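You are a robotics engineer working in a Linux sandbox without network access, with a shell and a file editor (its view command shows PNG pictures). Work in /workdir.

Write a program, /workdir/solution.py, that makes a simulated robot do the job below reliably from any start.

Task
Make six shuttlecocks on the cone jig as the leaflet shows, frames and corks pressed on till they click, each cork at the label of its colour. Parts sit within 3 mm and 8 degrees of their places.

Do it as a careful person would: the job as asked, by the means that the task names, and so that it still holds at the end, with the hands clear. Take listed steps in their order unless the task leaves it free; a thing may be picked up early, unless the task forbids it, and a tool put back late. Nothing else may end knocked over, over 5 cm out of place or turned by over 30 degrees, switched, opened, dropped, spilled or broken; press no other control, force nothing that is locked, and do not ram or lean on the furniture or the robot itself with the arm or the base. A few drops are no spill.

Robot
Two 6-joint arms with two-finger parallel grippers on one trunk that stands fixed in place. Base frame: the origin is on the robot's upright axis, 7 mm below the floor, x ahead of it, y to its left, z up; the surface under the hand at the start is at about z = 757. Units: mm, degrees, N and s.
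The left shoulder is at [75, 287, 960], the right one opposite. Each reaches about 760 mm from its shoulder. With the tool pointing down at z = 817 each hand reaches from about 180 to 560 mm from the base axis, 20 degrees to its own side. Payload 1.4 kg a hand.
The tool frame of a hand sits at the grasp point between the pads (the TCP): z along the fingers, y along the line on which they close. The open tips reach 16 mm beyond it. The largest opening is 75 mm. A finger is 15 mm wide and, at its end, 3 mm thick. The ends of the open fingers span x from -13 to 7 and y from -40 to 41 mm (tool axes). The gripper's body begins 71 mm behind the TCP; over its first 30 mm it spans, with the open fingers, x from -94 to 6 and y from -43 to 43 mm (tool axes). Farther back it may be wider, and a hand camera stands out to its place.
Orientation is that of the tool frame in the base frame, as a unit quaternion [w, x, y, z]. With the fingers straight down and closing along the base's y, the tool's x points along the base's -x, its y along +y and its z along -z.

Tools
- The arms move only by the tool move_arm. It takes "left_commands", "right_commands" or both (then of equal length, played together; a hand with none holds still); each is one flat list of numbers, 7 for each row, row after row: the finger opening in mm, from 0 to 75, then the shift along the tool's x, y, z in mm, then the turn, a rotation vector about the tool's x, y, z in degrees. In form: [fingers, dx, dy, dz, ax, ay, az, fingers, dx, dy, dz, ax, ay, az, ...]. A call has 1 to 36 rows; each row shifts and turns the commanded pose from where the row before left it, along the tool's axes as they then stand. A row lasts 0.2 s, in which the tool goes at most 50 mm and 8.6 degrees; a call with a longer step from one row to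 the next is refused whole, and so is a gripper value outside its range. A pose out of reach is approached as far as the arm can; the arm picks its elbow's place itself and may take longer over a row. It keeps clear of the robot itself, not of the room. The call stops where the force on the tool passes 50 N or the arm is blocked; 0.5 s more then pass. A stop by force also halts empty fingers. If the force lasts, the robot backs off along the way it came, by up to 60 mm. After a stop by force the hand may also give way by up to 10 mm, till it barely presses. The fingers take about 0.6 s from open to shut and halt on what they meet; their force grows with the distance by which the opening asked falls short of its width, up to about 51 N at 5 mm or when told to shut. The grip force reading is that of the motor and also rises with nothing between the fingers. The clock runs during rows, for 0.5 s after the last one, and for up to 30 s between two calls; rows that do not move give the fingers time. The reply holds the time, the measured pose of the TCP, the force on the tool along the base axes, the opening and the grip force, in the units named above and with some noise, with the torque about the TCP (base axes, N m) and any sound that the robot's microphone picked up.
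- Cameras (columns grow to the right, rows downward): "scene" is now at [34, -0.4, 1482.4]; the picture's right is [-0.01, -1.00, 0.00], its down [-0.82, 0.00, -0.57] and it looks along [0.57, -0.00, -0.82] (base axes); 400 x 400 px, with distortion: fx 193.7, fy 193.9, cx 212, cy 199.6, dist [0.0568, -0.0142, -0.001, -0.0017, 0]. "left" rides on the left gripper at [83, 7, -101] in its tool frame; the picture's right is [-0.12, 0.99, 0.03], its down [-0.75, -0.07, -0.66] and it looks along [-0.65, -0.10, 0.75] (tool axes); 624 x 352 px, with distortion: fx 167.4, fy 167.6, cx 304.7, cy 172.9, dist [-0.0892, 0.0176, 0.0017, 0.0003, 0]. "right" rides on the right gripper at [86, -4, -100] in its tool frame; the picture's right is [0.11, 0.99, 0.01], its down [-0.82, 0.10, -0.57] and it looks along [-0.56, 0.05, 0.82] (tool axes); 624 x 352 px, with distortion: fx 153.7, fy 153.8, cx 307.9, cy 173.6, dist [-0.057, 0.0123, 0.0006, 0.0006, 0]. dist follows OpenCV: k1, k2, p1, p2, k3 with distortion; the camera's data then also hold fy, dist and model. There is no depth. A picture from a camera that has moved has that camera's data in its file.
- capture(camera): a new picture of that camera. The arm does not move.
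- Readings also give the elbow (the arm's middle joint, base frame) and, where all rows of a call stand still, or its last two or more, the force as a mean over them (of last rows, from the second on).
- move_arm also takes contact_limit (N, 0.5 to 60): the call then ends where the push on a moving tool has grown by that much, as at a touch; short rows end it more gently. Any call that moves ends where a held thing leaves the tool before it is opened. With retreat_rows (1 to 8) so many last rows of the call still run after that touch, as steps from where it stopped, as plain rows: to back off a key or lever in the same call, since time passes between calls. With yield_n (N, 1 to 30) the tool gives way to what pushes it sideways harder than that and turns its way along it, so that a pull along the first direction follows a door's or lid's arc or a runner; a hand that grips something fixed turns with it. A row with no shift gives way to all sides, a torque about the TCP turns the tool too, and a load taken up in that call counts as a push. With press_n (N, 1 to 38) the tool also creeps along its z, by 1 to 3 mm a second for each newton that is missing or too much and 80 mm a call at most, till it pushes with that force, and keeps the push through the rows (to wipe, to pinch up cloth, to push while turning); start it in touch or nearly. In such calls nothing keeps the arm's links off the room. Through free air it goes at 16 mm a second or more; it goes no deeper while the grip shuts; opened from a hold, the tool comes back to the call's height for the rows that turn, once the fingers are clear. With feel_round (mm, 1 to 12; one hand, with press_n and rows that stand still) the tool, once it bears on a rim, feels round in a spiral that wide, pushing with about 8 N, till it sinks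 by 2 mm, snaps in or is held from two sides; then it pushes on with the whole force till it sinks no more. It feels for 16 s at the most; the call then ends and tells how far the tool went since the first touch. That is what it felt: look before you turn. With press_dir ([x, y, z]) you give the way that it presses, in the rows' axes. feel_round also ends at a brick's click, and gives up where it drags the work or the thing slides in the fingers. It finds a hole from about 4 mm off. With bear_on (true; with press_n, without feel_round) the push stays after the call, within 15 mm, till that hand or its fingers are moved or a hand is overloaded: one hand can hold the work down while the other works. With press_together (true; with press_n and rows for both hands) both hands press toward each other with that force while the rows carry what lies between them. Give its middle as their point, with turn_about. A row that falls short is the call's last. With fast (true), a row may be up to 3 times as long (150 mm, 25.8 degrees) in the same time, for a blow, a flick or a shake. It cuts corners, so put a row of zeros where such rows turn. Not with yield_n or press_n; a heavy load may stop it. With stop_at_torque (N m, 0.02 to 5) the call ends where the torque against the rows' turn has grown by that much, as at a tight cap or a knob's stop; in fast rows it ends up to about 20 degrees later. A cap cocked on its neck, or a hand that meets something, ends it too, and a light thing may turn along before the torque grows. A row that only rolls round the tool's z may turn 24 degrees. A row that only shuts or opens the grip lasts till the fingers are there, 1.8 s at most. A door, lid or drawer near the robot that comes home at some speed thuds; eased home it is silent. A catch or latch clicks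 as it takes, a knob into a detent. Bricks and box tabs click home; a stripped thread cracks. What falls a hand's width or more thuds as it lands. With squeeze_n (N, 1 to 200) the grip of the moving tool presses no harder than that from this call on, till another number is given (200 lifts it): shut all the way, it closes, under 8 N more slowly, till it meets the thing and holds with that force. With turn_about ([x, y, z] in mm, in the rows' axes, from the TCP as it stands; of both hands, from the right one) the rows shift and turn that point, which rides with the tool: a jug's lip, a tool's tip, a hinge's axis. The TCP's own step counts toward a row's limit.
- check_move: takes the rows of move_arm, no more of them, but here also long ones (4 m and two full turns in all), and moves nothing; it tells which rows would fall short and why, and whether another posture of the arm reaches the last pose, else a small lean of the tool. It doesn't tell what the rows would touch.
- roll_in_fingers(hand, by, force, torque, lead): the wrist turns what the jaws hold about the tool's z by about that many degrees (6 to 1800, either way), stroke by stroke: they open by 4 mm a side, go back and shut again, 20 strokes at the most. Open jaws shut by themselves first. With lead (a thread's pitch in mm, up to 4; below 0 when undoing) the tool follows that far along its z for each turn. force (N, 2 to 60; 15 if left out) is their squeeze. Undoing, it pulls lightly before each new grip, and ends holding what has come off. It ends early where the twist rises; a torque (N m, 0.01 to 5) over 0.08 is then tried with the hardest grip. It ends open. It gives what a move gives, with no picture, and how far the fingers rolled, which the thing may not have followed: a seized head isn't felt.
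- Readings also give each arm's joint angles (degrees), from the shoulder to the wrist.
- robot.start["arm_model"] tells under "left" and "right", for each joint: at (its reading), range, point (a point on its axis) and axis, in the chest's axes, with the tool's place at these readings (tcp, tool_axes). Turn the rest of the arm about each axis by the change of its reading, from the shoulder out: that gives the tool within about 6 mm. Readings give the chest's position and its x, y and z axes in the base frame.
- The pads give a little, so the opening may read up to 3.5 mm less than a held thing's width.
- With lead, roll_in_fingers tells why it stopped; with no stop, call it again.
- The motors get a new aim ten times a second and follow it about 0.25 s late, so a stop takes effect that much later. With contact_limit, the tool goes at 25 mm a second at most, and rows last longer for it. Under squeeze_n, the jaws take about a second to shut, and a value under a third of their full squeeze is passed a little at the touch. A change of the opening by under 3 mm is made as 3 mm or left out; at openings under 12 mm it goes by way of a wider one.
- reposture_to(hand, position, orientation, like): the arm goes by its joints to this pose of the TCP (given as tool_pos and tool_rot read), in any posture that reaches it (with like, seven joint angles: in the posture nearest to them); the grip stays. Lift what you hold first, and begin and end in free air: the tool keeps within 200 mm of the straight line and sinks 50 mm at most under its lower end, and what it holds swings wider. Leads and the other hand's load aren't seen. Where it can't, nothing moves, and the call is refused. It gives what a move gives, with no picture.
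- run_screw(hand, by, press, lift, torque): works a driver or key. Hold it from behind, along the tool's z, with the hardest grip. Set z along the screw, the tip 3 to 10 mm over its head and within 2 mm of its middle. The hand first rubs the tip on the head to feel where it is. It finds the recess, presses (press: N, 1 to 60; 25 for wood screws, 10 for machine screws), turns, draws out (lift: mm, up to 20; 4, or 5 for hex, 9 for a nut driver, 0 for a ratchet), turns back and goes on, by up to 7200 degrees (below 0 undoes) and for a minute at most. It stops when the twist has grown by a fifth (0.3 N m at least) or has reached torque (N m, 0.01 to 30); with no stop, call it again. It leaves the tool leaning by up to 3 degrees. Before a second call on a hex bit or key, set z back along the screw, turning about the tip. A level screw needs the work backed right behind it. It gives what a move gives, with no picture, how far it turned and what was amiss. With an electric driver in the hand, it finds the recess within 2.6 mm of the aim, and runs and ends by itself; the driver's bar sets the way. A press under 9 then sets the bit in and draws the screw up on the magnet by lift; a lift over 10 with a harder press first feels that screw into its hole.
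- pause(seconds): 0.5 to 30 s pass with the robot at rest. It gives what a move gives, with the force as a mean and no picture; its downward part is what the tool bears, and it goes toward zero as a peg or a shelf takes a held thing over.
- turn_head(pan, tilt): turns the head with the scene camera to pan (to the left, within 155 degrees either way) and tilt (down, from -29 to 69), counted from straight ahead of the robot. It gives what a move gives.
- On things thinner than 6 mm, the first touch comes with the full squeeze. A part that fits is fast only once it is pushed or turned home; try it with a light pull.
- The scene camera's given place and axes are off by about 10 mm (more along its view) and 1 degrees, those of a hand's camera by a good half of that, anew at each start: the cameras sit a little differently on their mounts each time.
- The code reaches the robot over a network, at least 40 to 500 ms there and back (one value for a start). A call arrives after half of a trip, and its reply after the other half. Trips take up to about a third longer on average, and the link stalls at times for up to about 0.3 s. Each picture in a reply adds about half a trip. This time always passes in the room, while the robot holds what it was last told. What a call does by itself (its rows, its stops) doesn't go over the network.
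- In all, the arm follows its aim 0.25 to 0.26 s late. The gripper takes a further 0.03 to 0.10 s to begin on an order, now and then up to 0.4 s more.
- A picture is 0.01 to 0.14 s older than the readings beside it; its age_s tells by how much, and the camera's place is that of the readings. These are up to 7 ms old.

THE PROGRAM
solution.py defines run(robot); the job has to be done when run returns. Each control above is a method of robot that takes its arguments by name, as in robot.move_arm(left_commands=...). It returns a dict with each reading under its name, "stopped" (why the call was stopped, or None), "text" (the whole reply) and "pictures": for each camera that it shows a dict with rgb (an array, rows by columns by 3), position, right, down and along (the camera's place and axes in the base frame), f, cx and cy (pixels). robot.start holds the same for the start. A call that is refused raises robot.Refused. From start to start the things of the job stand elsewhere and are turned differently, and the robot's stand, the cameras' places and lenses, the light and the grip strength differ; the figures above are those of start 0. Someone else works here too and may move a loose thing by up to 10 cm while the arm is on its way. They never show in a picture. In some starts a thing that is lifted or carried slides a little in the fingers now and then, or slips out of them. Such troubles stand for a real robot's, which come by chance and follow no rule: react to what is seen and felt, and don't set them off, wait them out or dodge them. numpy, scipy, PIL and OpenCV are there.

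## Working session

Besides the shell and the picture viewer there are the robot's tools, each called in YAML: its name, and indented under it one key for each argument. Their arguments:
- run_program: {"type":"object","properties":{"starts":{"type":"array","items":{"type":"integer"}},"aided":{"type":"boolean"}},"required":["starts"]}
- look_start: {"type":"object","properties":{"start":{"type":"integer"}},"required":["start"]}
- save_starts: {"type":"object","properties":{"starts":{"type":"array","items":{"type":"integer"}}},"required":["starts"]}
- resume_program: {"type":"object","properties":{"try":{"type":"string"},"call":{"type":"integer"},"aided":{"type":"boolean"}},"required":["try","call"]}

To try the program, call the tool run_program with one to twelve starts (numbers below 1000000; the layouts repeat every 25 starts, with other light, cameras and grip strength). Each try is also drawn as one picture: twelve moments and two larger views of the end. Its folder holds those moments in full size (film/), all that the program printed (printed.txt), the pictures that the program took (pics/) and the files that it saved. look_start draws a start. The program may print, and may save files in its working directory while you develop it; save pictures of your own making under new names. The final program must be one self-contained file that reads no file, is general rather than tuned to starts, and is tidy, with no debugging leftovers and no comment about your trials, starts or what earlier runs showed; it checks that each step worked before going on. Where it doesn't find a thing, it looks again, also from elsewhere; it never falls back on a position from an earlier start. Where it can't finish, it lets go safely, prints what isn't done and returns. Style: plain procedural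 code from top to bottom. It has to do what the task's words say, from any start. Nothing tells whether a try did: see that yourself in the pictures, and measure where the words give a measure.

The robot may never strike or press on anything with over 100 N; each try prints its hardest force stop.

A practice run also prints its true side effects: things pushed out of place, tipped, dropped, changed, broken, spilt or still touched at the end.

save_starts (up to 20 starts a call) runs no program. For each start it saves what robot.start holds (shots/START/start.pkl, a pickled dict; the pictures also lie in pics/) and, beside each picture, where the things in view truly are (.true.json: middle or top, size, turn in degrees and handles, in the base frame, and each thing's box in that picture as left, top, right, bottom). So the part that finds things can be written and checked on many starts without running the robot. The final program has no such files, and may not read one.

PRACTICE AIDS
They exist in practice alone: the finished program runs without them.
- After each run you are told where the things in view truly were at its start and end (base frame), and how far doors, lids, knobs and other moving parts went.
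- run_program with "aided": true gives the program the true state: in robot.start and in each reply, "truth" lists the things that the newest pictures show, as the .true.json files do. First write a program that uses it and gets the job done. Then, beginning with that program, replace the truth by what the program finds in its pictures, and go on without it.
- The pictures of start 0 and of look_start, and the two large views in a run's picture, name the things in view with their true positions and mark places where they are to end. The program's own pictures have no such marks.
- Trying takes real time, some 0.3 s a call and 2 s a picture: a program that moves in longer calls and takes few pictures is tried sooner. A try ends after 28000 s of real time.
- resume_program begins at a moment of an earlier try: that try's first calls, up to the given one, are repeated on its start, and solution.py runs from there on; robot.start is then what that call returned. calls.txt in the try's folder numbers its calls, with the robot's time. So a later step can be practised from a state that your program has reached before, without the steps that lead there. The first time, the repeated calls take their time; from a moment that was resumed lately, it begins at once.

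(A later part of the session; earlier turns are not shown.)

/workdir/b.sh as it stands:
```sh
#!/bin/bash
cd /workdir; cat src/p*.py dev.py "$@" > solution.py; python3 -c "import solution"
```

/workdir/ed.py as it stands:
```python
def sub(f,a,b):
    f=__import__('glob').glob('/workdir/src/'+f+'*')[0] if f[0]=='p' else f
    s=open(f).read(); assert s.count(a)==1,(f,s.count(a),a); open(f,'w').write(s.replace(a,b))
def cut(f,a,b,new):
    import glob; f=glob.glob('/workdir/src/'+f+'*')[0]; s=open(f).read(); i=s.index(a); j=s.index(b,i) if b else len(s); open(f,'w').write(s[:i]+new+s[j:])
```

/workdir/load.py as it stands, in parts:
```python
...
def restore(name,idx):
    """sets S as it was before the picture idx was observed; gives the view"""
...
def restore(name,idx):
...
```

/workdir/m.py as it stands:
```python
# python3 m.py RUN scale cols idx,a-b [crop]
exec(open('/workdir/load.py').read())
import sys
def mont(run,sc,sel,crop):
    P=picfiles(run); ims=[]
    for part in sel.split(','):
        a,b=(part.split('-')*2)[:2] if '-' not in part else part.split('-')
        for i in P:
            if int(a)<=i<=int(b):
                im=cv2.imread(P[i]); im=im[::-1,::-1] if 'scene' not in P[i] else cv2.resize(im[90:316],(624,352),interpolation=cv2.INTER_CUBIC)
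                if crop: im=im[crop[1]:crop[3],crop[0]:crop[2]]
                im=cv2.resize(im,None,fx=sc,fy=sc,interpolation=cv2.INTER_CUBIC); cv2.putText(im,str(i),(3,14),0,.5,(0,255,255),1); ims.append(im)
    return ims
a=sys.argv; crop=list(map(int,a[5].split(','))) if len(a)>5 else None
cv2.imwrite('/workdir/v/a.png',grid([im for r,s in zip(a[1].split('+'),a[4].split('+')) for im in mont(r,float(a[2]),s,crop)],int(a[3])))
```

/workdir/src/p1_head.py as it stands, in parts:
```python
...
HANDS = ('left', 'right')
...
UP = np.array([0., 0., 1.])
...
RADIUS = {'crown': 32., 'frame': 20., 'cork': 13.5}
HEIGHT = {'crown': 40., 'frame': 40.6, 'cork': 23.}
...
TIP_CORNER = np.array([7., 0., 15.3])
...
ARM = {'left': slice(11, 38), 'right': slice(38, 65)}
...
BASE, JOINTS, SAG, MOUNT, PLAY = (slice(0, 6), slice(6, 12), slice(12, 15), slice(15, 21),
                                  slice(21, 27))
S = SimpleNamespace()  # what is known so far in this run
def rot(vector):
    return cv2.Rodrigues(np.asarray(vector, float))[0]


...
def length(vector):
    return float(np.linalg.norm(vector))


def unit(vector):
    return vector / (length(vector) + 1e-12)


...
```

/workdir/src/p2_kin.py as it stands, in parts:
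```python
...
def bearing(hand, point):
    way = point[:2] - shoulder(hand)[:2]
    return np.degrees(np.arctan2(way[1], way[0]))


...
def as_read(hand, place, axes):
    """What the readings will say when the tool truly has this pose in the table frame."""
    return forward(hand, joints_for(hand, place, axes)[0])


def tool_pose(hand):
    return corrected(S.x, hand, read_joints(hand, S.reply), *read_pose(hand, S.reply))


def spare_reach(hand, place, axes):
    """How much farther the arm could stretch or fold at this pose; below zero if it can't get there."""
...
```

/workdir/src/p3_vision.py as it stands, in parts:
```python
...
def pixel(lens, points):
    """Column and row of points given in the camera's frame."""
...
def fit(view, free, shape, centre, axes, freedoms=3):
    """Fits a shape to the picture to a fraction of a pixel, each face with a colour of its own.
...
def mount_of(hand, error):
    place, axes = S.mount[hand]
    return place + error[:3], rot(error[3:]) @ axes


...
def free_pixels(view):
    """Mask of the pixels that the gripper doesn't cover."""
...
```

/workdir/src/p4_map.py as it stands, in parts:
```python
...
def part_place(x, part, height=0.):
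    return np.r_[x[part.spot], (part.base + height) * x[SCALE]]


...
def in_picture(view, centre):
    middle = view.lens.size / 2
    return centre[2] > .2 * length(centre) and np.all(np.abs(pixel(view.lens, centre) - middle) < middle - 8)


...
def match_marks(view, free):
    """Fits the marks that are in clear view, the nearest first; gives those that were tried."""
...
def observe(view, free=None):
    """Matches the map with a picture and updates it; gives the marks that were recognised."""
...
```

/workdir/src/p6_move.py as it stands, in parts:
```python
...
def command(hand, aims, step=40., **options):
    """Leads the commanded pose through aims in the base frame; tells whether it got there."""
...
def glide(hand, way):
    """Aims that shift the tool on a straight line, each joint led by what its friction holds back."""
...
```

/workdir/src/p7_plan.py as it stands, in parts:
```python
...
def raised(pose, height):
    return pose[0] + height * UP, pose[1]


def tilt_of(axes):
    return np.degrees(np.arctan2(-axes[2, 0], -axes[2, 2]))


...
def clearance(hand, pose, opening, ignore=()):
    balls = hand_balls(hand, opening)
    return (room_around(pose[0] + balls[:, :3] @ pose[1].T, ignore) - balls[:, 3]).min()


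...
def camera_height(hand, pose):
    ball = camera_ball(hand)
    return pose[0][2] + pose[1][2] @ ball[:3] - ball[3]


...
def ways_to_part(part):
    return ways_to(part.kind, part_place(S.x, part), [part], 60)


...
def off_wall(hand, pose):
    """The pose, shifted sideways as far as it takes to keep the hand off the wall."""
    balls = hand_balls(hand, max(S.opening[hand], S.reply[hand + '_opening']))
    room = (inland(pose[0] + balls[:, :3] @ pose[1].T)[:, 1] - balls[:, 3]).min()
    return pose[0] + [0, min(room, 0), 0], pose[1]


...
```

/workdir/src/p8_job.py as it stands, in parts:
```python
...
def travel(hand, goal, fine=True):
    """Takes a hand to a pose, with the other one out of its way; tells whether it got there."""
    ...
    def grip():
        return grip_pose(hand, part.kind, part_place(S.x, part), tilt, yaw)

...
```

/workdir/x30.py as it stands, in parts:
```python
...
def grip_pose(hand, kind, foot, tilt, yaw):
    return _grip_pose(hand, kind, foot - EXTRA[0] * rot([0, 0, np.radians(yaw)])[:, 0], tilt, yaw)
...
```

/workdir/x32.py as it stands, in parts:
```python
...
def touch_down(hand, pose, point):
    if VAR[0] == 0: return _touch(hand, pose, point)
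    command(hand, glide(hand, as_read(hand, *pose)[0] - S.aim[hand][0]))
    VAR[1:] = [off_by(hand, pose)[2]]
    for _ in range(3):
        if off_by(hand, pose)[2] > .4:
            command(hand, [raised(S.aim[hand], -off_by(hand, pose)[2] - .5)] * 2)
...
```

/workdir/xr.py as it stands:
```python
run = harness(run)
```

```bash
cd /workdir && cat src/p1*.py src/p3*.py
```

```text
"""Builds six shuttlecocks on the cone jig: all crowns, then all frames, then all corks.

The arms' readings are off by millimetres and degrees, so every picture is matched with drawn
models of the parts, and a Kalman filter keeps both a map of the table and the arms' errors.
Places are in the table frame: x and y as in the base frame, z = 0 on the table top.
Lengths are in mm. Sizes of the work are nominal and get multiplied by the estimated scale.
"""
from itertools import combinations
from types import SimpleNamespace

import cv2
import numpy as np
from scipy import ndimage
from scipy.optimize import linear_sum_assignment
from scipy.spatial.transform import Rotation

HANDS = ('left', 'right')
SIDE = {'left': 1, 'right': -1}
KINDS = ('crown', 'frame', 'cork')
COLOURS = ('red', 'green', 'blue')
UP = np.array([0., 0., 1.])

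# Bodies of revolution, drawn from the bottom up. A layer is (form, lower radius, lower height,
# upper radius, upper height, brightness of its side, brightness of its top).
LAYERS = {
    'crown': [('skirt', 31.3, 2.8, 21.5, 27.9, .6, .6), ('drum', 20.9, 27.9, 20.9, 36.6, .7, 1.),
              ('drum', 16.7, 36.6, 16.7, 39.9, .8, 1.), ('well', 11.9, 32.5, 11.9, 39.9, .5, 0.)],
    'frame': [('ring', 19.8, 0., 19.8, 2.8, 1.1, 1.1), ('ribs', 19., 2.5, 12.3, 34., .25, .25),
              ('skirt', 13.6, 27.5, 12.3, 34.5, .55, .55), ('drum', 12.4, 34., 12.3, 34.5, .7, .8),
              ('drum', 5.55, 34.5, 5.55, 40.6, .65, .8)],
    'cork': [('drum', 13.35, .05, 13.35, 5.85, -.05, .6), ('dome', 13.08, 5.85, 13.08, 9.83, .9, .9)],
    'cone': [('skirt', 26.8, .3, 15.65, 28.6, .15, .15), ('drum', 15.65, 28.6, 15.65, 33.6, .1, .7)],
    'label': [('label', 37., 0., 37., 0., 1., .7)],
}
MARK = {'crown': 37., 'frame': 20., 'cork': 12., 'cone': 33.6, 'label': 0.}  # height measured
RADIUS = {'crown': 32., 'frame': 20., 'cork': 13.5}
HEIGHT = {'crown': 40., 'frame': 40.6, 'cork': 23.}
RING_BORE = 17.6
LABEL_HALF = (11.15, 34.85)
TEXT_HALF = (6.9, 30.6)

# The jig, from the middle of its six cones.
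PLATE_TOP = 12.4
PLATE_MIDDLE = np.array([-11., 0.])
PLATE_HALF = np.array([106., 149.])
CONE_ROWS = (45., -45.)
CONE_COLUMNS = (95., 0., -95.)
LABEL_ROW = -97.5
SEATED = {'cone': PLATE_TOP, 'crown': 14.2, 'frame': 50.6, 'cork': 85.7}  # height of each foot when home
LOOSE = {'crown': 0., 'frame': 2., 'cork': 3.}  # higher by this when it merely lies on its seat
ENTERED = {'crown': 2.9, 'frame': 3.2, 'cork': 3.3}  # at most this much higher before the press
PERCHED = {'crown': 5.2, 'frame': 4.6, 'cork': 5.6}  # higher by this when it stands on the rim

LEAFLET_LEAN = np.radians(27)
WALL_GAP = 6.  # from the table's left edge

# Ways to look over the table: the head's pan and tilt, and x, y, z and tilt of the waiting hands.
OUTLOOKS = ((0, 58, {'left': (260, 320, 310, 25), 'right': (260, -400, 310, 25)}),
            (-12, 52, {'left': (330, 330, 400, 50), 'right': (170, -530, 330, 25)}),
            (10, 63, {'left': (220, 325, 320, 28), 'right': (240, -520, 400, 45)}))

# Poses from which the left hand looks at the jig, mirrored for the right one: x, y, z, tilt, swing.
CALIBRATION_POSES = ((400, 250, 210, 10, -15), (420, 100, 170, 10, 0), (330, 150, 130, 20, 25), (430, 300, 130, 5, -20))

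# The arms.
SHOULDER_HEIGHT = 960.
UPPER_ARM = 264.
FOREARM = np.array([245., 0., 60.])
STRAIGHT_ELBOW = np.arctan2(FOREARM[2], FOREARM[0])
WRIST = 74.
WRIST_TO_TCP = np.array([-44., 0., -166.3])
FLIP = np.diag([-1., 1., -1.])
JOINT_LIMITS = np.radians([140, 113, 156, 84, 80, 110])
STIFFNESS = np.array([75., 72., 72., 9.3, 9.3, 9.3]) * 1000  # N mm per radian
TRIM_LIMIT = .15  # radians; the most by which a joint makes up for an error of the arm's base
FRICTION = np.radians([.12, .5, .25, .15, .15, .15])
SHIVER = np.radians([.35, .75, -.7, .45, .45, .4])

# Gripping: crowns by the collar, frames by the peg with the tips on the hub, and corks by their
# straight side with the tips on the table.
TIP_CORNER = np.array([7., 0., 15.3])
TIP_HEIGHT = {'crown': 29.3, 'frame': 34.5, 'cork': 0.}
TIP_RISE = {'crown': 3., 'frame': 0., 'cork': 12.}  # how much higher the tips still get a hold
SQUEEZE = {'crown': 20., 'frame': 200., 'cork': 200.}
GRIP_WIDTH = {'crown': 41., 'frame': 10.1, 'cork': 25.5}
OPEN_WIDTH = {'crown': 57., 'frame': 17.5, 'cork': 41.}
RELAY_COST = 8.  # of setting a part down on the way, in the units of best_yaw
PECKS = ((0, 0), (0, 0), (1.4, 0), (-1.4, 0), (.7, 1.2), (-.7, -1.2), (-.7, 1.2), (.7, -1.2), (2.8, 0), (-2.8, 0),
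         (2.1, 1.2), (-2.1, -1.2), (-2.1, 1.2), (2.1, -1.2))
PRESS_FORCES = (5., 10., 14., 18., 21., 24., 27., 30., 33., 36., 39.)
WRIST_STRAIN = .3  # radians; not far beyond this the arm counts as blocked

# Outline of the two fingers as the hand camera sees it: tool x, distance from the pad, tool z.
FINGERS = np.array([
    [[3.3, 25.3, -68.2], [5.6, 23.8, -50.6], [6.3, 7.5, -12.6], [5.8, 2.9, 15.], [4.5, .7, 17.],
     [-8., -.1, 13.4], [-49.7, 2.1, -35.6]],
    [[6.2, 25.2, -60.6], [6.4, 25., -54.5], [6.3, 7.5, -12.4], [6.2, 2.6, 15.], [4.9, .4, 16.],
     [-7., -.1, 13.9], [-52.9, 2.2, -40.5]]])

# Layout of the filter's state, and of each arm's share of it.
SCALE = 0
TABLE = 1
JIG = slice(2, 5)
SCENE = slice(5, 11)
ARM = {'left': slice(11, 38), 'right': slice(38, 65)}
FIRST_SPOT = 65
MOST_PARTS = 24
BASE, JOINTS, SAG, MOUNT, PLAY = (slice(0, 6), slice(6, 12), slice(12, 15), slice(15, 21),
                                  slice(21, 27))

S = SimpleNamespace()  # what is known so far in this run


def rot(vector):
    return cv2.Rodrigues(np.asarray(vector, float))[0]


def turn_of(matrix):
    return Rotation.from_matrix(matrix).as_rotvec()


def length(vector):
    return float(np.linalg.norm(vector))


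def unit(vector):
    return vector / (length(vector) + 1e-12)


def blur(image, sigma):
    return cv2.GaussianBlur(image, (0, 0), sigma, borderType=cv2.BORDER_REPLICATE)


def disc_kernel(radius):
    return cv2.getStructuringElement(cv2.MORPH_ELLIPSE, (2 * radius + 1, 2 * radius + 1))


# ---------------------------------------------------------------- matching models with pictures

def make_lens(picture):
    matrix = np.array([[picture['f'], 0, picture['cx']],
                       [0, picture.get('fy', picture['f']), picture['cy']], [0, 0, 1.]])
    dist = np.array(picture.get('dist', np.zeros(5)), float)
    rows, columns = picture['rgb'].shape[:2]
    grid = np.stack(np.meshgrid(np.arange(columns), np.arange(rows)), -1).astype(float)
    flat = cv2.undistortPointsIter(grid.reshape(-1, 1, 2), matrix, dist, None, None, (3, 60, 1e-9))
    rays = np.dstack([flat.reshape(rows, columns, 2), np.ones((rows, columns))])
    rays /= np.linalg.norm(rays, axis=2, keepdims=True)
    return SimpleNamespace(matrix=matrix, dist=dist, rays=rays.astype(np.float32),
                           size=np.array([columns, rows]), f=picture['f'], rim=min((flat ** 2).sum(2).max(), 7.))


def pixel(lens, points):
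    """Column and row of points given in the camera's frame."""
    z = np.maximum(points[..., 2], np.hypot(points[..., 0], points[..., 1]) / 3.3 + 1e-6)
    x, y = points[..., 0] / z, points[..., 1] / z
    k1, k2, p1, p2, k3 = lens.dist
    r2 = np.minimum(x * x + y * y, lens.rim)  # the lens model holds only within the picture
    gain = 1 + r2 * (k1 + r2 * (k2 + r2 * k3))
    bent = np.stack([x * gain + 2 * p1 * x * y + p2 * (r2 + 2 * x * x),
                     y * gain + p1 * (r2 + 2 * y * y) + 2 * p2 * x * y], -1)
    return bent * np.diag(lens.matrix)[:2] + lens.matrix[:2, 2]


def ray(lens, uv):
    return unit(cv2.getRectSubPix(lens.rays, (1, 1), (float(uv[0]), float(uv[1])))[0, 0].astype(float))


def shape_of(kind):
    """A kind's layers, with heights counted from its mark."""
    return [(form, r0, h0 - MARK[kind], r1, h1 - MARK[kind], side, top)
            for form, r0, h0, r1, h1, side, top in LAYERS[kind]]


def stack_shape(level):
    """The layers of the first parts of a shuttlecock, with heights from the crown's mark."""
    rise = {kind: SEATED[kind] - SEATED['crown'] - MARK['crown'] for kind in KINDS}
    return [(form, r0, h0 + rise[kind], r1, h1 + rise[kind], side, top)
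            for kind in KINDS[:level] for form, r0, h0, r1, h1, side, top in LAYERS[kind]]


def outline(lens, shape, centre, axes):
    """Pixels whose hull encloses a shape; centre and axes are in the camera's frame."""
    rings = [ring for layer in shape for ring in (layer[1:3], layer[3:5])]
    if shape[-1][0] == 'dome':
        radius, height = rings[-1]
        rings += [(radius * np.cos(a), height + radius * np.sin(a)) for a in (.5, 1., 1.5)]
    a = np.linspace(0, 2 * np.pi, 16, endpoint=False)
    points = np.vstack([np.c_[r * np.cos(a), r * np.sin(a), a * 0 + h] for r, h in rings])
    if shape[0][0] == 'label':
        points[:, 0] = np.clip(points[:, 0], -LABEL_HALF[0], LABEL_HALF[0])
    return pixel(lens, centre + S.x[SCALE] * points @ axes.T)


def window(lens, pixels, margin):
    low = np.clip(np.floor(pixels.min(0) - margin).astype(int), 0, lens.size)
    high = np.clip(np.ceil(pixels.max(0) + margin + 1).astype(int), 0, lens.size)
    return slice(low[1], high[1]), slice(low[0], high[0])


def hide(free, pixels, margin=2):
    hull = cv2.convexHull(np.round(pixels).astype(np.int32))
    cv2.fillConvexPoly(free, hull, 0)
    cv2.polylines(free, [hull], True, 0, 2 * margin + 1)


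def inside(distance):
    """Share of each pixel in which a signed distance is below zero."""
    slope = np.hypot(*np.gradient(distance))
    return np.clip(.5 - distance / np.maximum(slope, 1e-6), 0, 1)


def draw(shape, rays, centre, axes):
    """The faces of a shape as [coverage, usual brightness, shading terms]."""
    eye = (-(centre @ axes) / S.x[SCALE]).astype(np.float32)
    rays = rays @ axes.astype(np.float32)
    dx, dy, dz = np.moveaxis(rays, 2, 0)
    if shape[0][0] == 'label':
        x, y = eye[0] - dx * eye[2] / np.minimum(dz, -.02), eye[1] - dy * eye[2] / np.minimum(dz, -.02)
        label, text = (inside(x - a) * inside(-x - a) * inside(np.abs(y) - b) for a, b in (LABEL_HALF, TEXT_HALF))
        return [[label - text, 1., [y / LABEL_HALF[1]]], [text, .7, [y / LABEL_HALF[1]]]]
    level, steep = np.hypot(dx, dy) + 1e-6, np.maximum(np.abs(dz), .06)
    miss = np.abs(eye[0] * dy - eye[1] * dx) / level
    nearest = eye[2] - dz * (eye[0] * dx + eye[1] * dy) / level ** 2
    slant, above = (level / steep) ** 2, eye[2] > 0
    across = unit(np.float32([eye[1], -eye[0], 0]))

    def circle(r, h):
        return inside(np.hypot(miss, (h - nearest) * level / steep) - r)

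    def offsets(r, h):
        start = eye - np.float32([0, 0, h])
        offset = (start - rays * (rays @ start)[..., None]) / r
        return offset @ across, offset @ np.cross(unit(start), across)

    layers = []
    for form, r0, h0, r1, h1, side, top in shape if above else shape[::-1]:
        taper = (r1 - r0) / (h1 - h0)
        h = np.clip(nearest + taper * miss / np.sqrt(slant * np.maximum(slant - taper ** 2, 1e-12)), h0, h1)
        cover = circle(r0 + taper * (h - h0), h)
        u, v = np.clip(offsets((r0 + r1) / 2, h1 if form == 'dome' else (h0 + h1) / 2), -1.5, 1.5)
        if form == 'well':
            cover = circle(r1, h1)
            through = np.minimum(cover, circle(r0, h0))
            new = [[cover - through, side, [u]], [through, top, [v]]]
        elif form == 'ring':
            cover = np.maximum(cover - np.minimum(circle(RING_BORE, h0), circle(RING_BORE, h1)), 0)
            new = [[cover, side, [u, v]]]
        elif form == 'ribs':
            new = [[cover * (1 - layers[-1][0][0]), side, [u * u]]]
            cover = 0
        elif form == 'dome':
            cover = np.maximum(cover, inside(np.hypot(u, v) - 1) * inside(v - .15))
            new = [[cover, side, [u, v, np.sqrt(np.maximum(1.05 - u * u - v * v, .05))]]]
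        elif form == 'skirt':
            new = [[cover, side, [u, v, u * u]]]
        else:
            lid = np.minimum(circle(r1, h1) if above else circle(r0, h0), cover)
            new = [[cover - lid, side, [u]], [lid, top, [u, v]]]
        for face in sum(layers, []):
            face[0] = face[0] * (1 - cover)
        layers.append(new)
    return sum(layers if above else layers[::-1], [])


def template(faces):
    return blur(sum(cover * grey for cover, grey, _ in faces).astype(np.float32), .8)


def shading_terms(faces):
    return np.dstack([cover * term for cover, _, terms in faces for term in [1] + terms]).astype(np.float32)


def detail(image, sigma):
    return image - blur(image, sigma)


def free_detail(image, free):
    """The fine detail of the free pixels, untouched by what covers the others."""
    mask = free.astype(np.float32)
    return (image - blur(image * mask[..., None], 2.5) / (blur(mask, 2.5)[..., None] + 1e-6)) * mask[..., None]


def match_map(view, shape, centre, axes, radius):
    """Correlation of the drawn shape with the picture, for shifts of up to radius pixels."""
    rows, columns = window(view.lens, outline(view.lens, shape, centre, axes), 3)
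    rays = view.lens.rays[rows, columns]
    if min(rays.shape[:2]) < 6:
        return np.zeros((2 * radius + 1, 2 * radius + 1), np.float32)
    image = view.vivid if shape[0][0] == 'label' else view.bright
    padded = cv2.copyMakeBorder(image, radius, radius, radius, radius, cv2.BORDER_CONSTANT)
    area = padded[rows.start:rows.stop + 2 * radius, columns.start:columns.stop + 2 * radius]
    return cv2.matchTemplate(area, detail(template(draw(shape, rays, centre, axes)), 4), cv2.TM_CCOEFF_NORMED)


def search(view, shape, centre, axes, radius):
    """The centre, moved across the picture to where the shape matches best."""
    scores = match_map(view, shape, centre, axes, radius)
    dv, du = np.mgrid[-radius:radius + 1, -radius:radius + 1]
    best = np.argmax(scores - .1 * (du ** 2 + dv ** 2) / radius ** 2)
    return ray(view.lens, pixel(view.lens, centre) + [du.flat[best], dv.flat[best]]) * length(centre)


def fit(view, free, shape, centre, axes, freedoms=3):
    """Fits a shape to the picture to a fraction of a pixel, each face with a colour of its own.

    The freedoms are, in this order: two across the picture, the distance, and two of tilt.
    Gives its centre and axes in the camera's frame, their covariance, and the share of the
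    picture's detail that the shape explains; or None if too little of it is in free view.
    """
    lens, distance = view.lens, length(centre)
    area = window(lens, outline(lens, shape, centre, axes), 5)
    rays = lens.rays[area]
    if min(rays.shape[:2]) < 8:
        return None
    data = free_detail((view.chroma if shape[0][0] == 'label' else view.rgb)[area], free[area])
    crisp = draw(shape, rays, centre, axes)[shape[0][0] == 'skirt':]
    near = cv2.dilate((sum(face[0] for face in crisp) > .3).astype(np.uint8), disc_kernel(3)) > 0
    used = near & (free[area] > 0)
    if used.sum() < max(30, .45 * near.sum()):
        return None
    along = centre / distance
    across = unit(np.cross([0, 1, 0], along))
    steps = np.zeros((5, 6))
    steps[:3, :3] = np.array([across * .2 / lens.f, np.cross(along, across) * .2 / lens.f, along * .01]) * distance
    steps[3:, 3:] = .01 * axes.T[:2]
    steps, leash = steps[:freedoms], 1 / np.array([15., 15., 3., 15., 15.])[:freedoms] ** 2
    wanted, weight, total = data[used], np.ones(used.sum()), np.zeros(len(steps))
    for _ in range(2 + 2 * freedoms):
        terms = shading_terms(draw(shape, rays, centre, axes))
        basis = free_detail(blur(terms, .7), free[area])[used].astype(float)
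        for _ in range(2):
            weighted = basis * weight[:, None]
            solver = np.linalg.solve(weighted.T @ basis + .02 * np.eye(basis.shape[1]), weighted.T)
            colours = solver @ wanted
            rest = wanted - basis @ colours
            energy = np.zeros(used.shape, np.float32)
            energy[used] = (rest ** 2).sum(1)
            energy = blur(energy, 1.)[used]
            weight = 1 / (1 + energy / (4 * np.median(energy) + 1e-6))
        slopes = []
        for step in steps:
            change = shading_terms(draw(shape, rays, centre + step[:3], rot(step[3:]) @ axes)) - terms
            slope = free_detail(blur(change @ colours.astype(np.float32), .7), free[area])[used]
            slopes.append(slope - basis @ (solver @ slope))
        slopes = np.array(slopes)
        noise = 10 * weight @ (rest ** 2).sum(1) / weight.sum() + 1e-6
        information = np.einsum('n,knc,lnc->kl', weight, slopes, slopes) / noise
        pull = np.einsum('n,knc,nc->k', weight, slopes, rest) / noise
        move = np.linalg.solve(information + np.diag(leash), pull - leash * total)
        move *= min(1, 5 / (np.abs(move).max() + 1e-9))
        total += move
        centre, axes = centre + move @ steps[:, :3], rot(move @ steps[:, 3:]) @ axes
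        if np.abs(move).max() < .1:
            break
    score = 1 - (rest ** 2).sum() / ((wanted ** 2).sum() + 1e-6)
    spread = steps.T @ np.linalg.inv(information + 1e-4 * np.eye(len(steps))) @ steps
    sideways = .15 ** 2 + (.15 * distance / lens.f) ** 2
    spread[:3, :3] += sideways * np.eye(3) + (.008 * distance / max(score, .2)) ** 2 * np.outer(along, along)
    return SimpleNamespace(centre=centre, axes=axes, spread=spread, score=score)


def recognised(shape, match):
    """Whether a fit is good enough; close up, feathers and print show that the models lack."""
    return bool(match) and match.score > min(.5, length(match.centre) / (19 * shape[0][1]))


def pattern_of(rgb, mask):
    return unit(np.tanh(10 * free_detail(np.log(np.maximum(blur(rgb, .6), 0) + 12), mask)).ravel())


def take_imprint(view, shape, centre, axes):
    """How a part in the fingers looks, and the points in the camera's frame that its pixels show."""
    area = window(view.lens, outline(view.lens, shape, centre, axes), 2)
    faces = draw([layer for layer in shape if layer[0] != 'ribs'], view.lens.rays[area], centre, axes)
    mask = (sum(face[0] for face in faces) > .3).astype(np.uint8)
    mask = cv2.dilate(mask, disc_kernel(int(shape[0][0] == 'ring'))) * free_pixels(view)[area]
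    return SimpleNamespace(points=view.lens.rays[area] * (length(centre) - 8), mask=mask,
                           pattern=pattern_of(view.rgb[area], mask))


def likeness_to(imprint, view, shift):
    """How well a picture shows the part of an imprint, shifted in the camera's frame."""
    pixels = pixel(view.lens, imprint.points + shift).astype(np.float32)
    return imprint.pattern @ pattern_of(cv2.remap(view.rgb, pixels, None, cv2.INTER_CUBIC), imprint.mask)


def finger_corners(hand, opening):
    """The outline of both fingers in the tool frame."""
    signs = np.array([[SIDE[hand]], [-SIDE[hand]]])
    return np.stack([FINGERS[..., 0], signs * (FINGERS[..., 1] + opening / 2), FINGERS[..., 2]], -1)


def mount_of(hand, error):
    place, axes = S.mount[hand]
    return place + error[:3], rot(error[3:]) @ axes


def finger_edges(hand, opening, error):
    """Pixels along the fingers' outline and their outward normals, for a given mount error."""
    points, ways = [], []
    for corners in finger_corners(hand, opening):
        for a, b, count in zip(corners, corners[1:], (4, 10, 5, 2, 4, 10)):
            points.append(a + np.outer(np.arange(1, count + 1) / (count + 1), b - a))
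            ways.append(np.tile((b - a) * np.sign(corners[0, 1]), (count, 1)))
    place, axes = mount_of(hand, error)
    points, ways = np.vstack(points) - place, np.vstack(ways)
    pixels = pixel(S.lens[hand], points @ axes)
    along = pixel(S.lens[hand], (points + .01 * ways) @ axes) - pixels
    return pixels, along[:, ::-1] * [-1, 1] / np.linalg.norm(along, axis=1, keepdims=True)


def rise_across(image, pixels, normals, shifts):
    def sample(extra):
        spots = pixels[:, None] + normals[:, None] * (shifts + extra)[:, None]
        return ndimage.map_coordinates(image, [spots[..., 1], spots[..., 0]], order=1, mode='nearest')
    return sample(.7) - sample(-.7)


def find_mount(hand, views):
    """The error of the hand camera's given mount, from where it sees the open fingers."""
    opening = views[0].opening
    images = [blur(view.rgb[..., 1], .6) for view in views]
    coarse = np.log(blur(np.mean(images, 0), 2.) + 10)
    span = np.arange(-16., 17., 2.)
    guesses = [np.array([x, y, z, 0, 0, 0]) for x in span for y in span for z in span]
    error = max(guesses, key=lambda guess: np.minimum(
        rise_across(coarse, *finger_edges(hand, opening, guess), np.zeros(1)), .2).sum())
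    sigma = np.array([6., 6., 6., .008, .008, .008])
    for reach in (5., 4., 3., 2., 2., 2.):
        pixels, normals = finger_edges(hand, opening, error)
        shifts = np.arange(-reach, reach + .01, .1)
        rises = np.vstack([rise_across(image, pixels, normals, shifts) for image in images])
        rises = ndimage.gaussian_filter1d(rises, 3, axis=1)
        found = shifts[rises.argmax(1)]
        weight = ((rises.max(1) > 6) & (np.abs(found) < reach - .05)) / (.01 * reach ** 3 + found ** 2)
        slopes = np.stack([((finger_edges(hand, opening, error + step)[0] - pixels) * normals).sum(1)
                           for step in np.diag(sigma * .01)], 1) * 100
        slopes = np.tile(slopes, (len(images), 1))
        weighted = .25 * slopes.T * weight
        error = error + sigma * np.linalg.solve(weighted @ slopes + np.eye(6), weighted @ found - error / sigma)
    return error


def free_pixels(view):
    """Mask of the pixels that the gripper doesn't cover."""
    free = np.zeros(view.rgb.shape[:2], np.uint8)
    free[2:-2, 2:-2] = 1
    if view.camera in HANDS:
        place, axes = mount_of(view.camera, S.x[ARM[view.camera]][MOUNT])
        for corners in finger_corners(view.camera, view.opening):
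            pixels = pixel(view.lens, (np.vstack([corners, corners[-1] - [15, 0, 25]]) - place) @ axes)
            hide(free, pixels[2:])
            hide(free, pixels[[0, 1, 2, 6, 7]])
        body = np.array([[x, y, z] for x in (-60, 6) for y in (-45, 45) for z in (-68, -130)])
        hide(free, pixel(view.lens, (body - place) @ axes))
    return free
```

View /workdir/v/a.png

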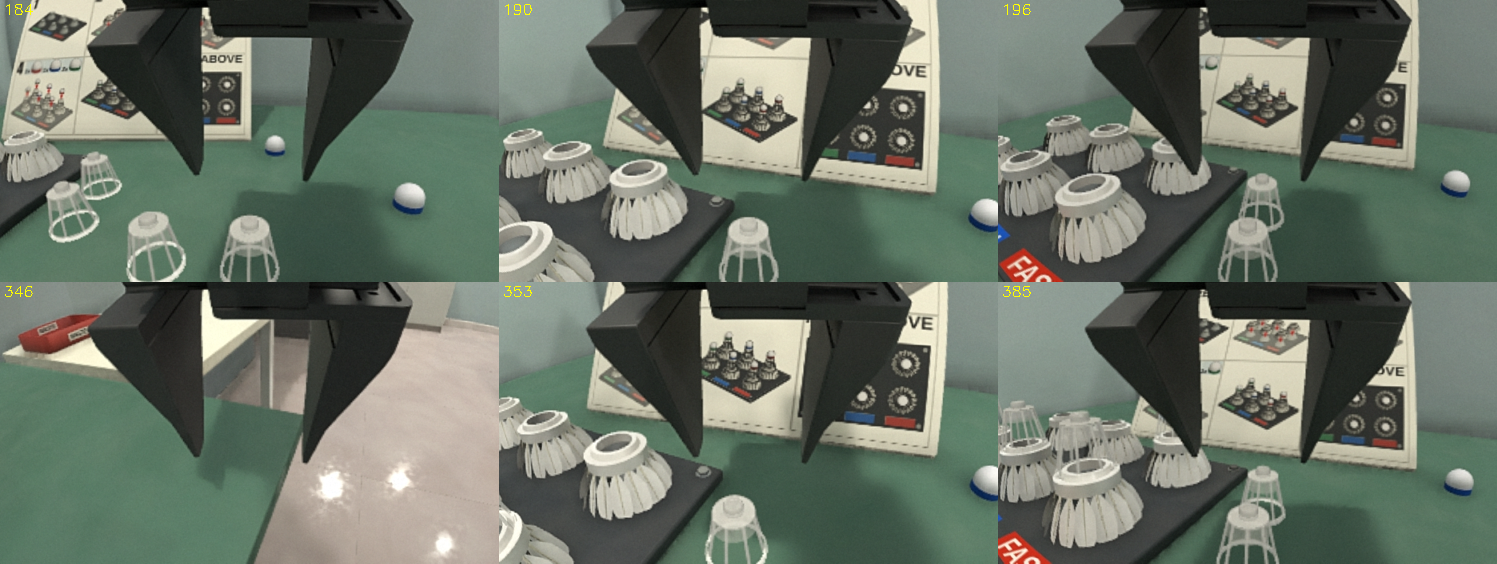

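```bash
cd /workdir && python3 - <<'E'
exec(open('/workdir/load.py').read())
def say(*a): pass
for n,lo,hi in (('034_start166',123,133),('034_start224',275,290)):
    idx=[i for i in restore(n,None) if lo<=i<=hi]
    for i in idx:
        v=restore(n,i); h=v.camera
        if h=='scene': continue
        p,R=tool_pose(h)
        part=min(S.parts,key=lambda q:length(S.x[q.spot]-p[:2]))
        marks=match_marks(v,free_pixels(v))
        m=[k for k in marks if k.part is part]
        print(n,i,h,p.round(),round(tilt_of(R)),part.kind,part.misses,[(round(k.fit.score,2),k.found,round(length(k.centre)),round(unit(k.centre)@k.axes[:,2],2),(k.fit.centre-k.centre).round(1)) for k in m],len(marks))
        ag=observe(v); print('    agreed',[k.part is part for k in ag])
E
python3 m.py 034_start166+034_start224 0.8 3 123-133+275-290
```

```text
034_start166 127 left [ 479. -259.   98.] 56 frame 0 [(np.float64(0.43), np.True_, 151, np.float64(-0.49), array([ 1. , -2.5,  6.1]))] 7
    agreed [False, True, False, False, False, False, False]
034_start166 129 left [ 480. -264.   68.] 56 frame 0 [(np.float64(0.33), np.False_, 134, np.float64(-0.31), array([-0.6, -0.8, -0.3]))] 5
    agreed [False, False, False, False]
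034_start166 131 left [ 479. -258.   58.] 56 frame 1 [(np.float64(0.33), np.False_, 136, np.float64(-0.24), array([-0. , -0.2, -0.4]))] 5
    agreed [False]
034_start224 282 left [ 500. -215.  102.] 52 frame 0 [(np.float64(0.45), np.True_, 165, np.float64(-0.47), array([ 0.5, -0.7,  3.9]))] 4
    agreed [True, False, False, False]
034_start224 284 left [ 499. -215.   61.] 52 frame 0 [(np.float64(0.29), np.False_, 151, np.float64(-0.25), array([-0.2, -0.4,  0.8]))] 4
    agreed [False, False, False]
034_start224 286 left [ 500. -214.   60.] 52 frame 1 [(np.float64(0.32), np.False_, 151, np.float64(-0.24), array([-0.9,  0. ,  0.5]))] 4
    agreed [False, False, False]
```

View /workdir/v/a.png

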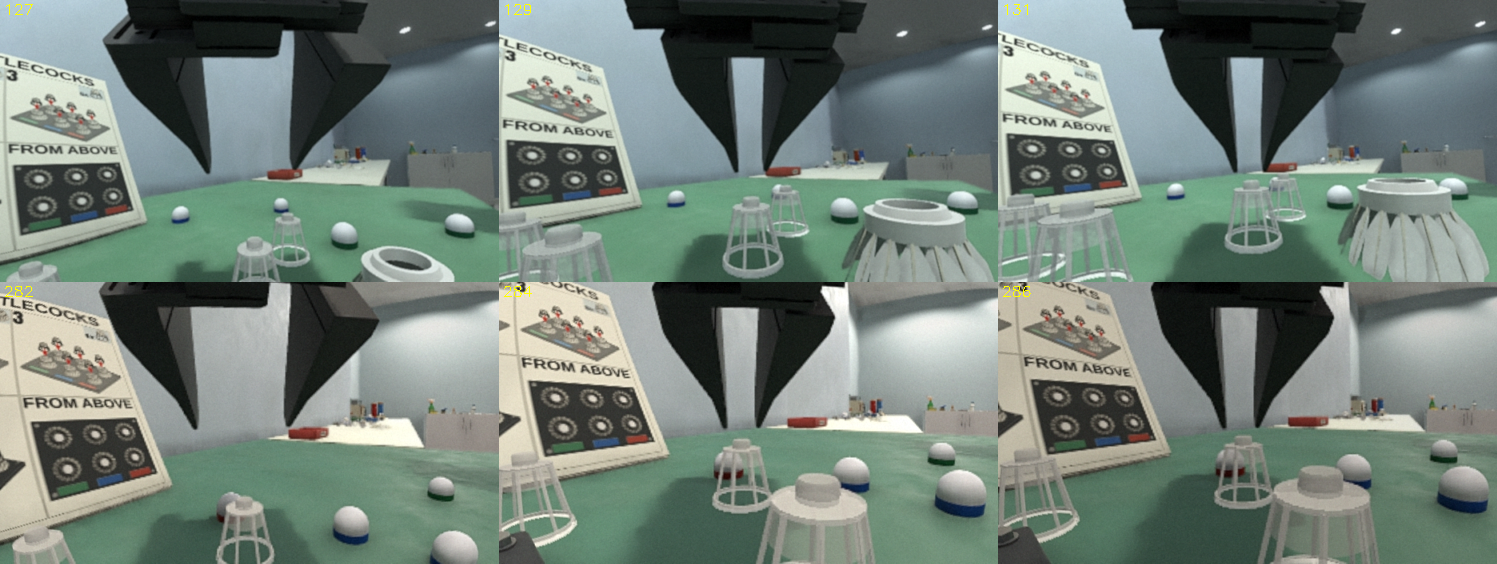

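```bash
cd /workdir && cp -r src old/src034 && python3 - <<'E'
from ed import sub, cut
sub('p4', '''def in_picture(view, centre):
    middle = view.lens.size / 2
    return centre[2] > .2 * length(centre) and np.all(np.abs(pixel(view.lens, centre) - middle) < middle - 8)
''', '''def in_picture(lens, centre):
    middle = lens.size / 2
    return centre[2] > .2 * length(centre) and np.all(np.abs(pixel(lens, centre) - middle) < middle - 8)
''')
sub('p4', 'and in_picture(view, centre))', 'and in_picture(view.lens, centre))')
sub('p4', 'not in_picture(view, centre):', 'not in_picture(view.lens, centre):')
sub('p7', '''def viewpoints(place):''', '''def viewing_pose(hand, part, tilt, yaw):
    """A pose over a part's grip, drawn back as far as it takes to get all of the part into the picture."""
    foot, ahead = part_place(S.x, part), rot([0, 0, np.radians(yaw)])[:, 0]
    pose = grip_pose(hand, part.kind, foot, tilt, yaw)
    place, axes = raised(pose, max(35., 75 - pose[0][2], HEIGHT[part.kind] + 45 - camera_height(hand, pose)))
    if spare_reach(hand, place, axes) < 5:
        place = place - 12 * rot([0, 0, np.radians(bearing(hand, place))])[:, 0]
    eye, turn = mount_of(hand, S.x[ARM[hand]][MOUNT])
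    for _ in range(8):
        rim = ((foot - (RADIUS[part.kind] + 4) * ahead - place) @ axes - eye) @ turn
        if in_picture(S.lens[hand], rim) or clearance(hand, (place - 5 * ahead, axes), S.opening[hand], [part]) < 6:
            break
        place = place - 5 * ahead
    return off_wall(hand, (place, axes))


def viewpoints(place):''')
sub('p8', '''    pose = grip_pose(hand, part.kind, part_place(S.x, part), tilt, yaw)
    height = max(35., 75 - pose[0][2], HEIGHT[part.kind] + 45 - camera_height(hand, pose))
    back = rot([0, 0, np.radians(bearing(hand, pose[0]))])[:, 0] * (spare_reach(hand, *raised(pose, height)) < 5)
    if not travel(hand, off_wall(hand, (pose[0] + height * UP - 12 * back, pose[1]))):
''', '''    if not travel(hand, viewing_pose(hand, part, tilt, yaw)):
''')
sub('p8', "if not arrived or part.misses > 1:", "if not arrived or part.misses > 1 and not part.failures:")
sub('p8', '''    tips_rest = part.kind == 'frame' or part.kind == 'cork' and not part.base
    if tips_rest and camera_height(hand, grip()) > 1:
        touch_down(hand, grip(), TIP_CORNER)
''', '''    camera_clear = camera_height(hand, grip()) > 1
    if camera_clear and part.kind == 'frame':
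        sink(hand, grip())
    elif camera_clear and part.kind == 'cork' and not part.base:
        touch_down(hand, grip(), TIP_CORNER)
''')
sub('p6', '''def set_opening(''', '''def sink(hand, pose):
    """Lowers the tool to a pose without a shake, which would make a light part under it walk away."""
    command(hand, glide(hand, as_read(hand, *pose)[0] - S.aim[hand][0]))
    for _ in range(3):
        short = tool_pose(hand)[0][2] - pose[0][2]
        if short > .4:
            command(hand, [raised(S.aim[hand], -short - .5)] * 2)


def set_opening(''')
E
grep -n "in_picture" src/*.py; cat > t76.py <<'E'
exec(open('/workdir/load.py').read())
import sys
def say(*a): pass
for f in sorted(glob.glob('runs/027*/notes.txt'))+glob.glob('runs/030_start316/notes.txt')+glob.glob('runs/034_start224/notes.txt'):
    n=f.split('/')[1]; idx=restore(n,None)
    for i in idx[:14]: restore(n,i)
    out={}
    for part in S.parts[::2]:
        w=ways_to_part(part)
        for h in HANDS:
            ks=[k for k in w if k[0]==h]
            if not ks: continue
            k=min(ks,key=w.get); S.opening[h]=57.
            p=viewing_pose(h,part,k[1],w[k][1]); g=grip_pose(h,part.kind,part_place(S.x,part),k[1],w[k][1])
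            out.setdefault(h,[]).append('%s%d:%d'%(part.kind[:2],k[1],round(length((p[0]-g[0])[:2]))))
    for h in out: print(n,h[0],round(S.lens[h].f),' '.join(out[h]))
E
python3 t76.py
```

```text
src/p4_map.py:174:def in_picture(lens, centre):
src/p4_map.py:202:                      and in_picture(view.lens, centre))
src/p4_map.py:262:    if length(centre) > 320 or not in_picture(view.lens, centre):
src/p7_plan.py:201:        if in_picture(S.lens[hand], rim) or clearance(hand, (place - 5 * ahead, axes), S.opening[hand], [part]) < 6:
027_start208 l 128 cr32:0 cr12:0 cr12:0 fr44:0 fr20:0 fr28:0
027_start208 r 160 co12:0 co12:0 cr36:0 co12:0 fr12:0 fr12:0 fr12:0
027_start211 l 175 cr12:0 co56:0 cr20:0 fr12:0 cr48:0 fr12:0
027_start211 r 163 co16:0 co12:0 co12:0 fr12:0 cr12:0 cr24:0 fr12:0
027_start216 l 168 cr24:0 co28:0 cr24:0 cr12:0 fr16:0 fr48:0
027_start216 r 157 co12:0 co12:0 cr12:0 co36:0 fr12:0 fr12:0 fr12:0
027_start217 l 186 co56:0 co16:0 cr12:0 fr12:0 fr40:0
027_start217 r 238 co12:0 co16:0 co12:0 co12:0 fr16:0 fr32:0 co16:0 fr12:0
027_start218 l 155 co56:0 cr12:0 fr40:0 cr44:0 fr12:0
027_start218 r 170 co12:0 co12:0 co12:0 co36:0 fr12:0 fr12:0 fr12:0
027_start219 r 233 co12:0 co12:0 co12:0 cr40:0 fr20:0 fr36:0 fr12:0
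027_start219 l 162 co48:0 cr12:0 cr36:0 fr40:0 fr52:0 fr28:0 cr12:0
027_start223 l 144 co44:0 cr12:0 fr48:0 fr12:0 fr16:0 cr12:0
027_start223 r 187 co12:0 co32:0 cr12:0 fr20:0 fr52:5 fr12:0
027_start224 r 184 co12:0 co8:0 co12:0 cr12:0 fr12:0 co12:0 fr12:0 fr12:0
027_start224 l 285 co28:0 cr12:0 cr12:0 fr12:0 co44:0 fr40:0 fr32:0
027_start226 r 179 co12:0 co12:0 co4:0 co12:0 fr12:0 cr20:0 cr12:0 cr52:0 fr12:0
027_start226 l 157 co48:0 fr12:0 cr12:0 cr24:0 cr12:0 fr40:0
027_start230 r 180 co12:0 co12:0 fr12:0 co36:0 fr12:0 fr12:0 co20:0
027_start230 l 213 cr56:40 cr12:0 fr48:0 fr28:0 fr60:52 co44:0
027_start234 l 156 cr36:0 co52:0 cr16:0 cr16:0 fr12:0
027_start234 r 180 co16:0 co0:0 cr52:5 co12:0 cr12:0 co16:0 fr12:0 fr32:0
027_start235 r 176 cr36:0 co12:0 cr32:0 co12:0 cr12:0 fr12:0 fr12:0 fr12:0
027_start235 l 181 cr12:0 cr12:0 cr12:0 fr12:0 fr32:0 fr40:0
030_start316 r 320 co12:0 co12:0 co36:15 co12:0 cr12:15 fr52:40 fr12:5 fr16:10
030_start316 l 187 co40:0 cr24:0 co28:0 cr48:0 fr12:0 fr16:0 fr56:0
034_start224 l 285 cr40:0 cr12:0 cr12:0 fr12:0 cr12:0 fr40:0 fr32:0 fr52:25
034_start224 r 184 cr12:0 co12:0 fr12:0 cr52:5 fr12:0 fr12:0 fr12:0
```

```bash
cd /workdir && python3 - <<'E'
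from ed import sub
sub('p7', '''    for _ in range(8):
        rim =''', '''    for _ in range(5):
        rim =''')
E
./b.sh xr.py; awk 'length>120' src/*.py | grep -v "say("
```

```text
(no output)
```

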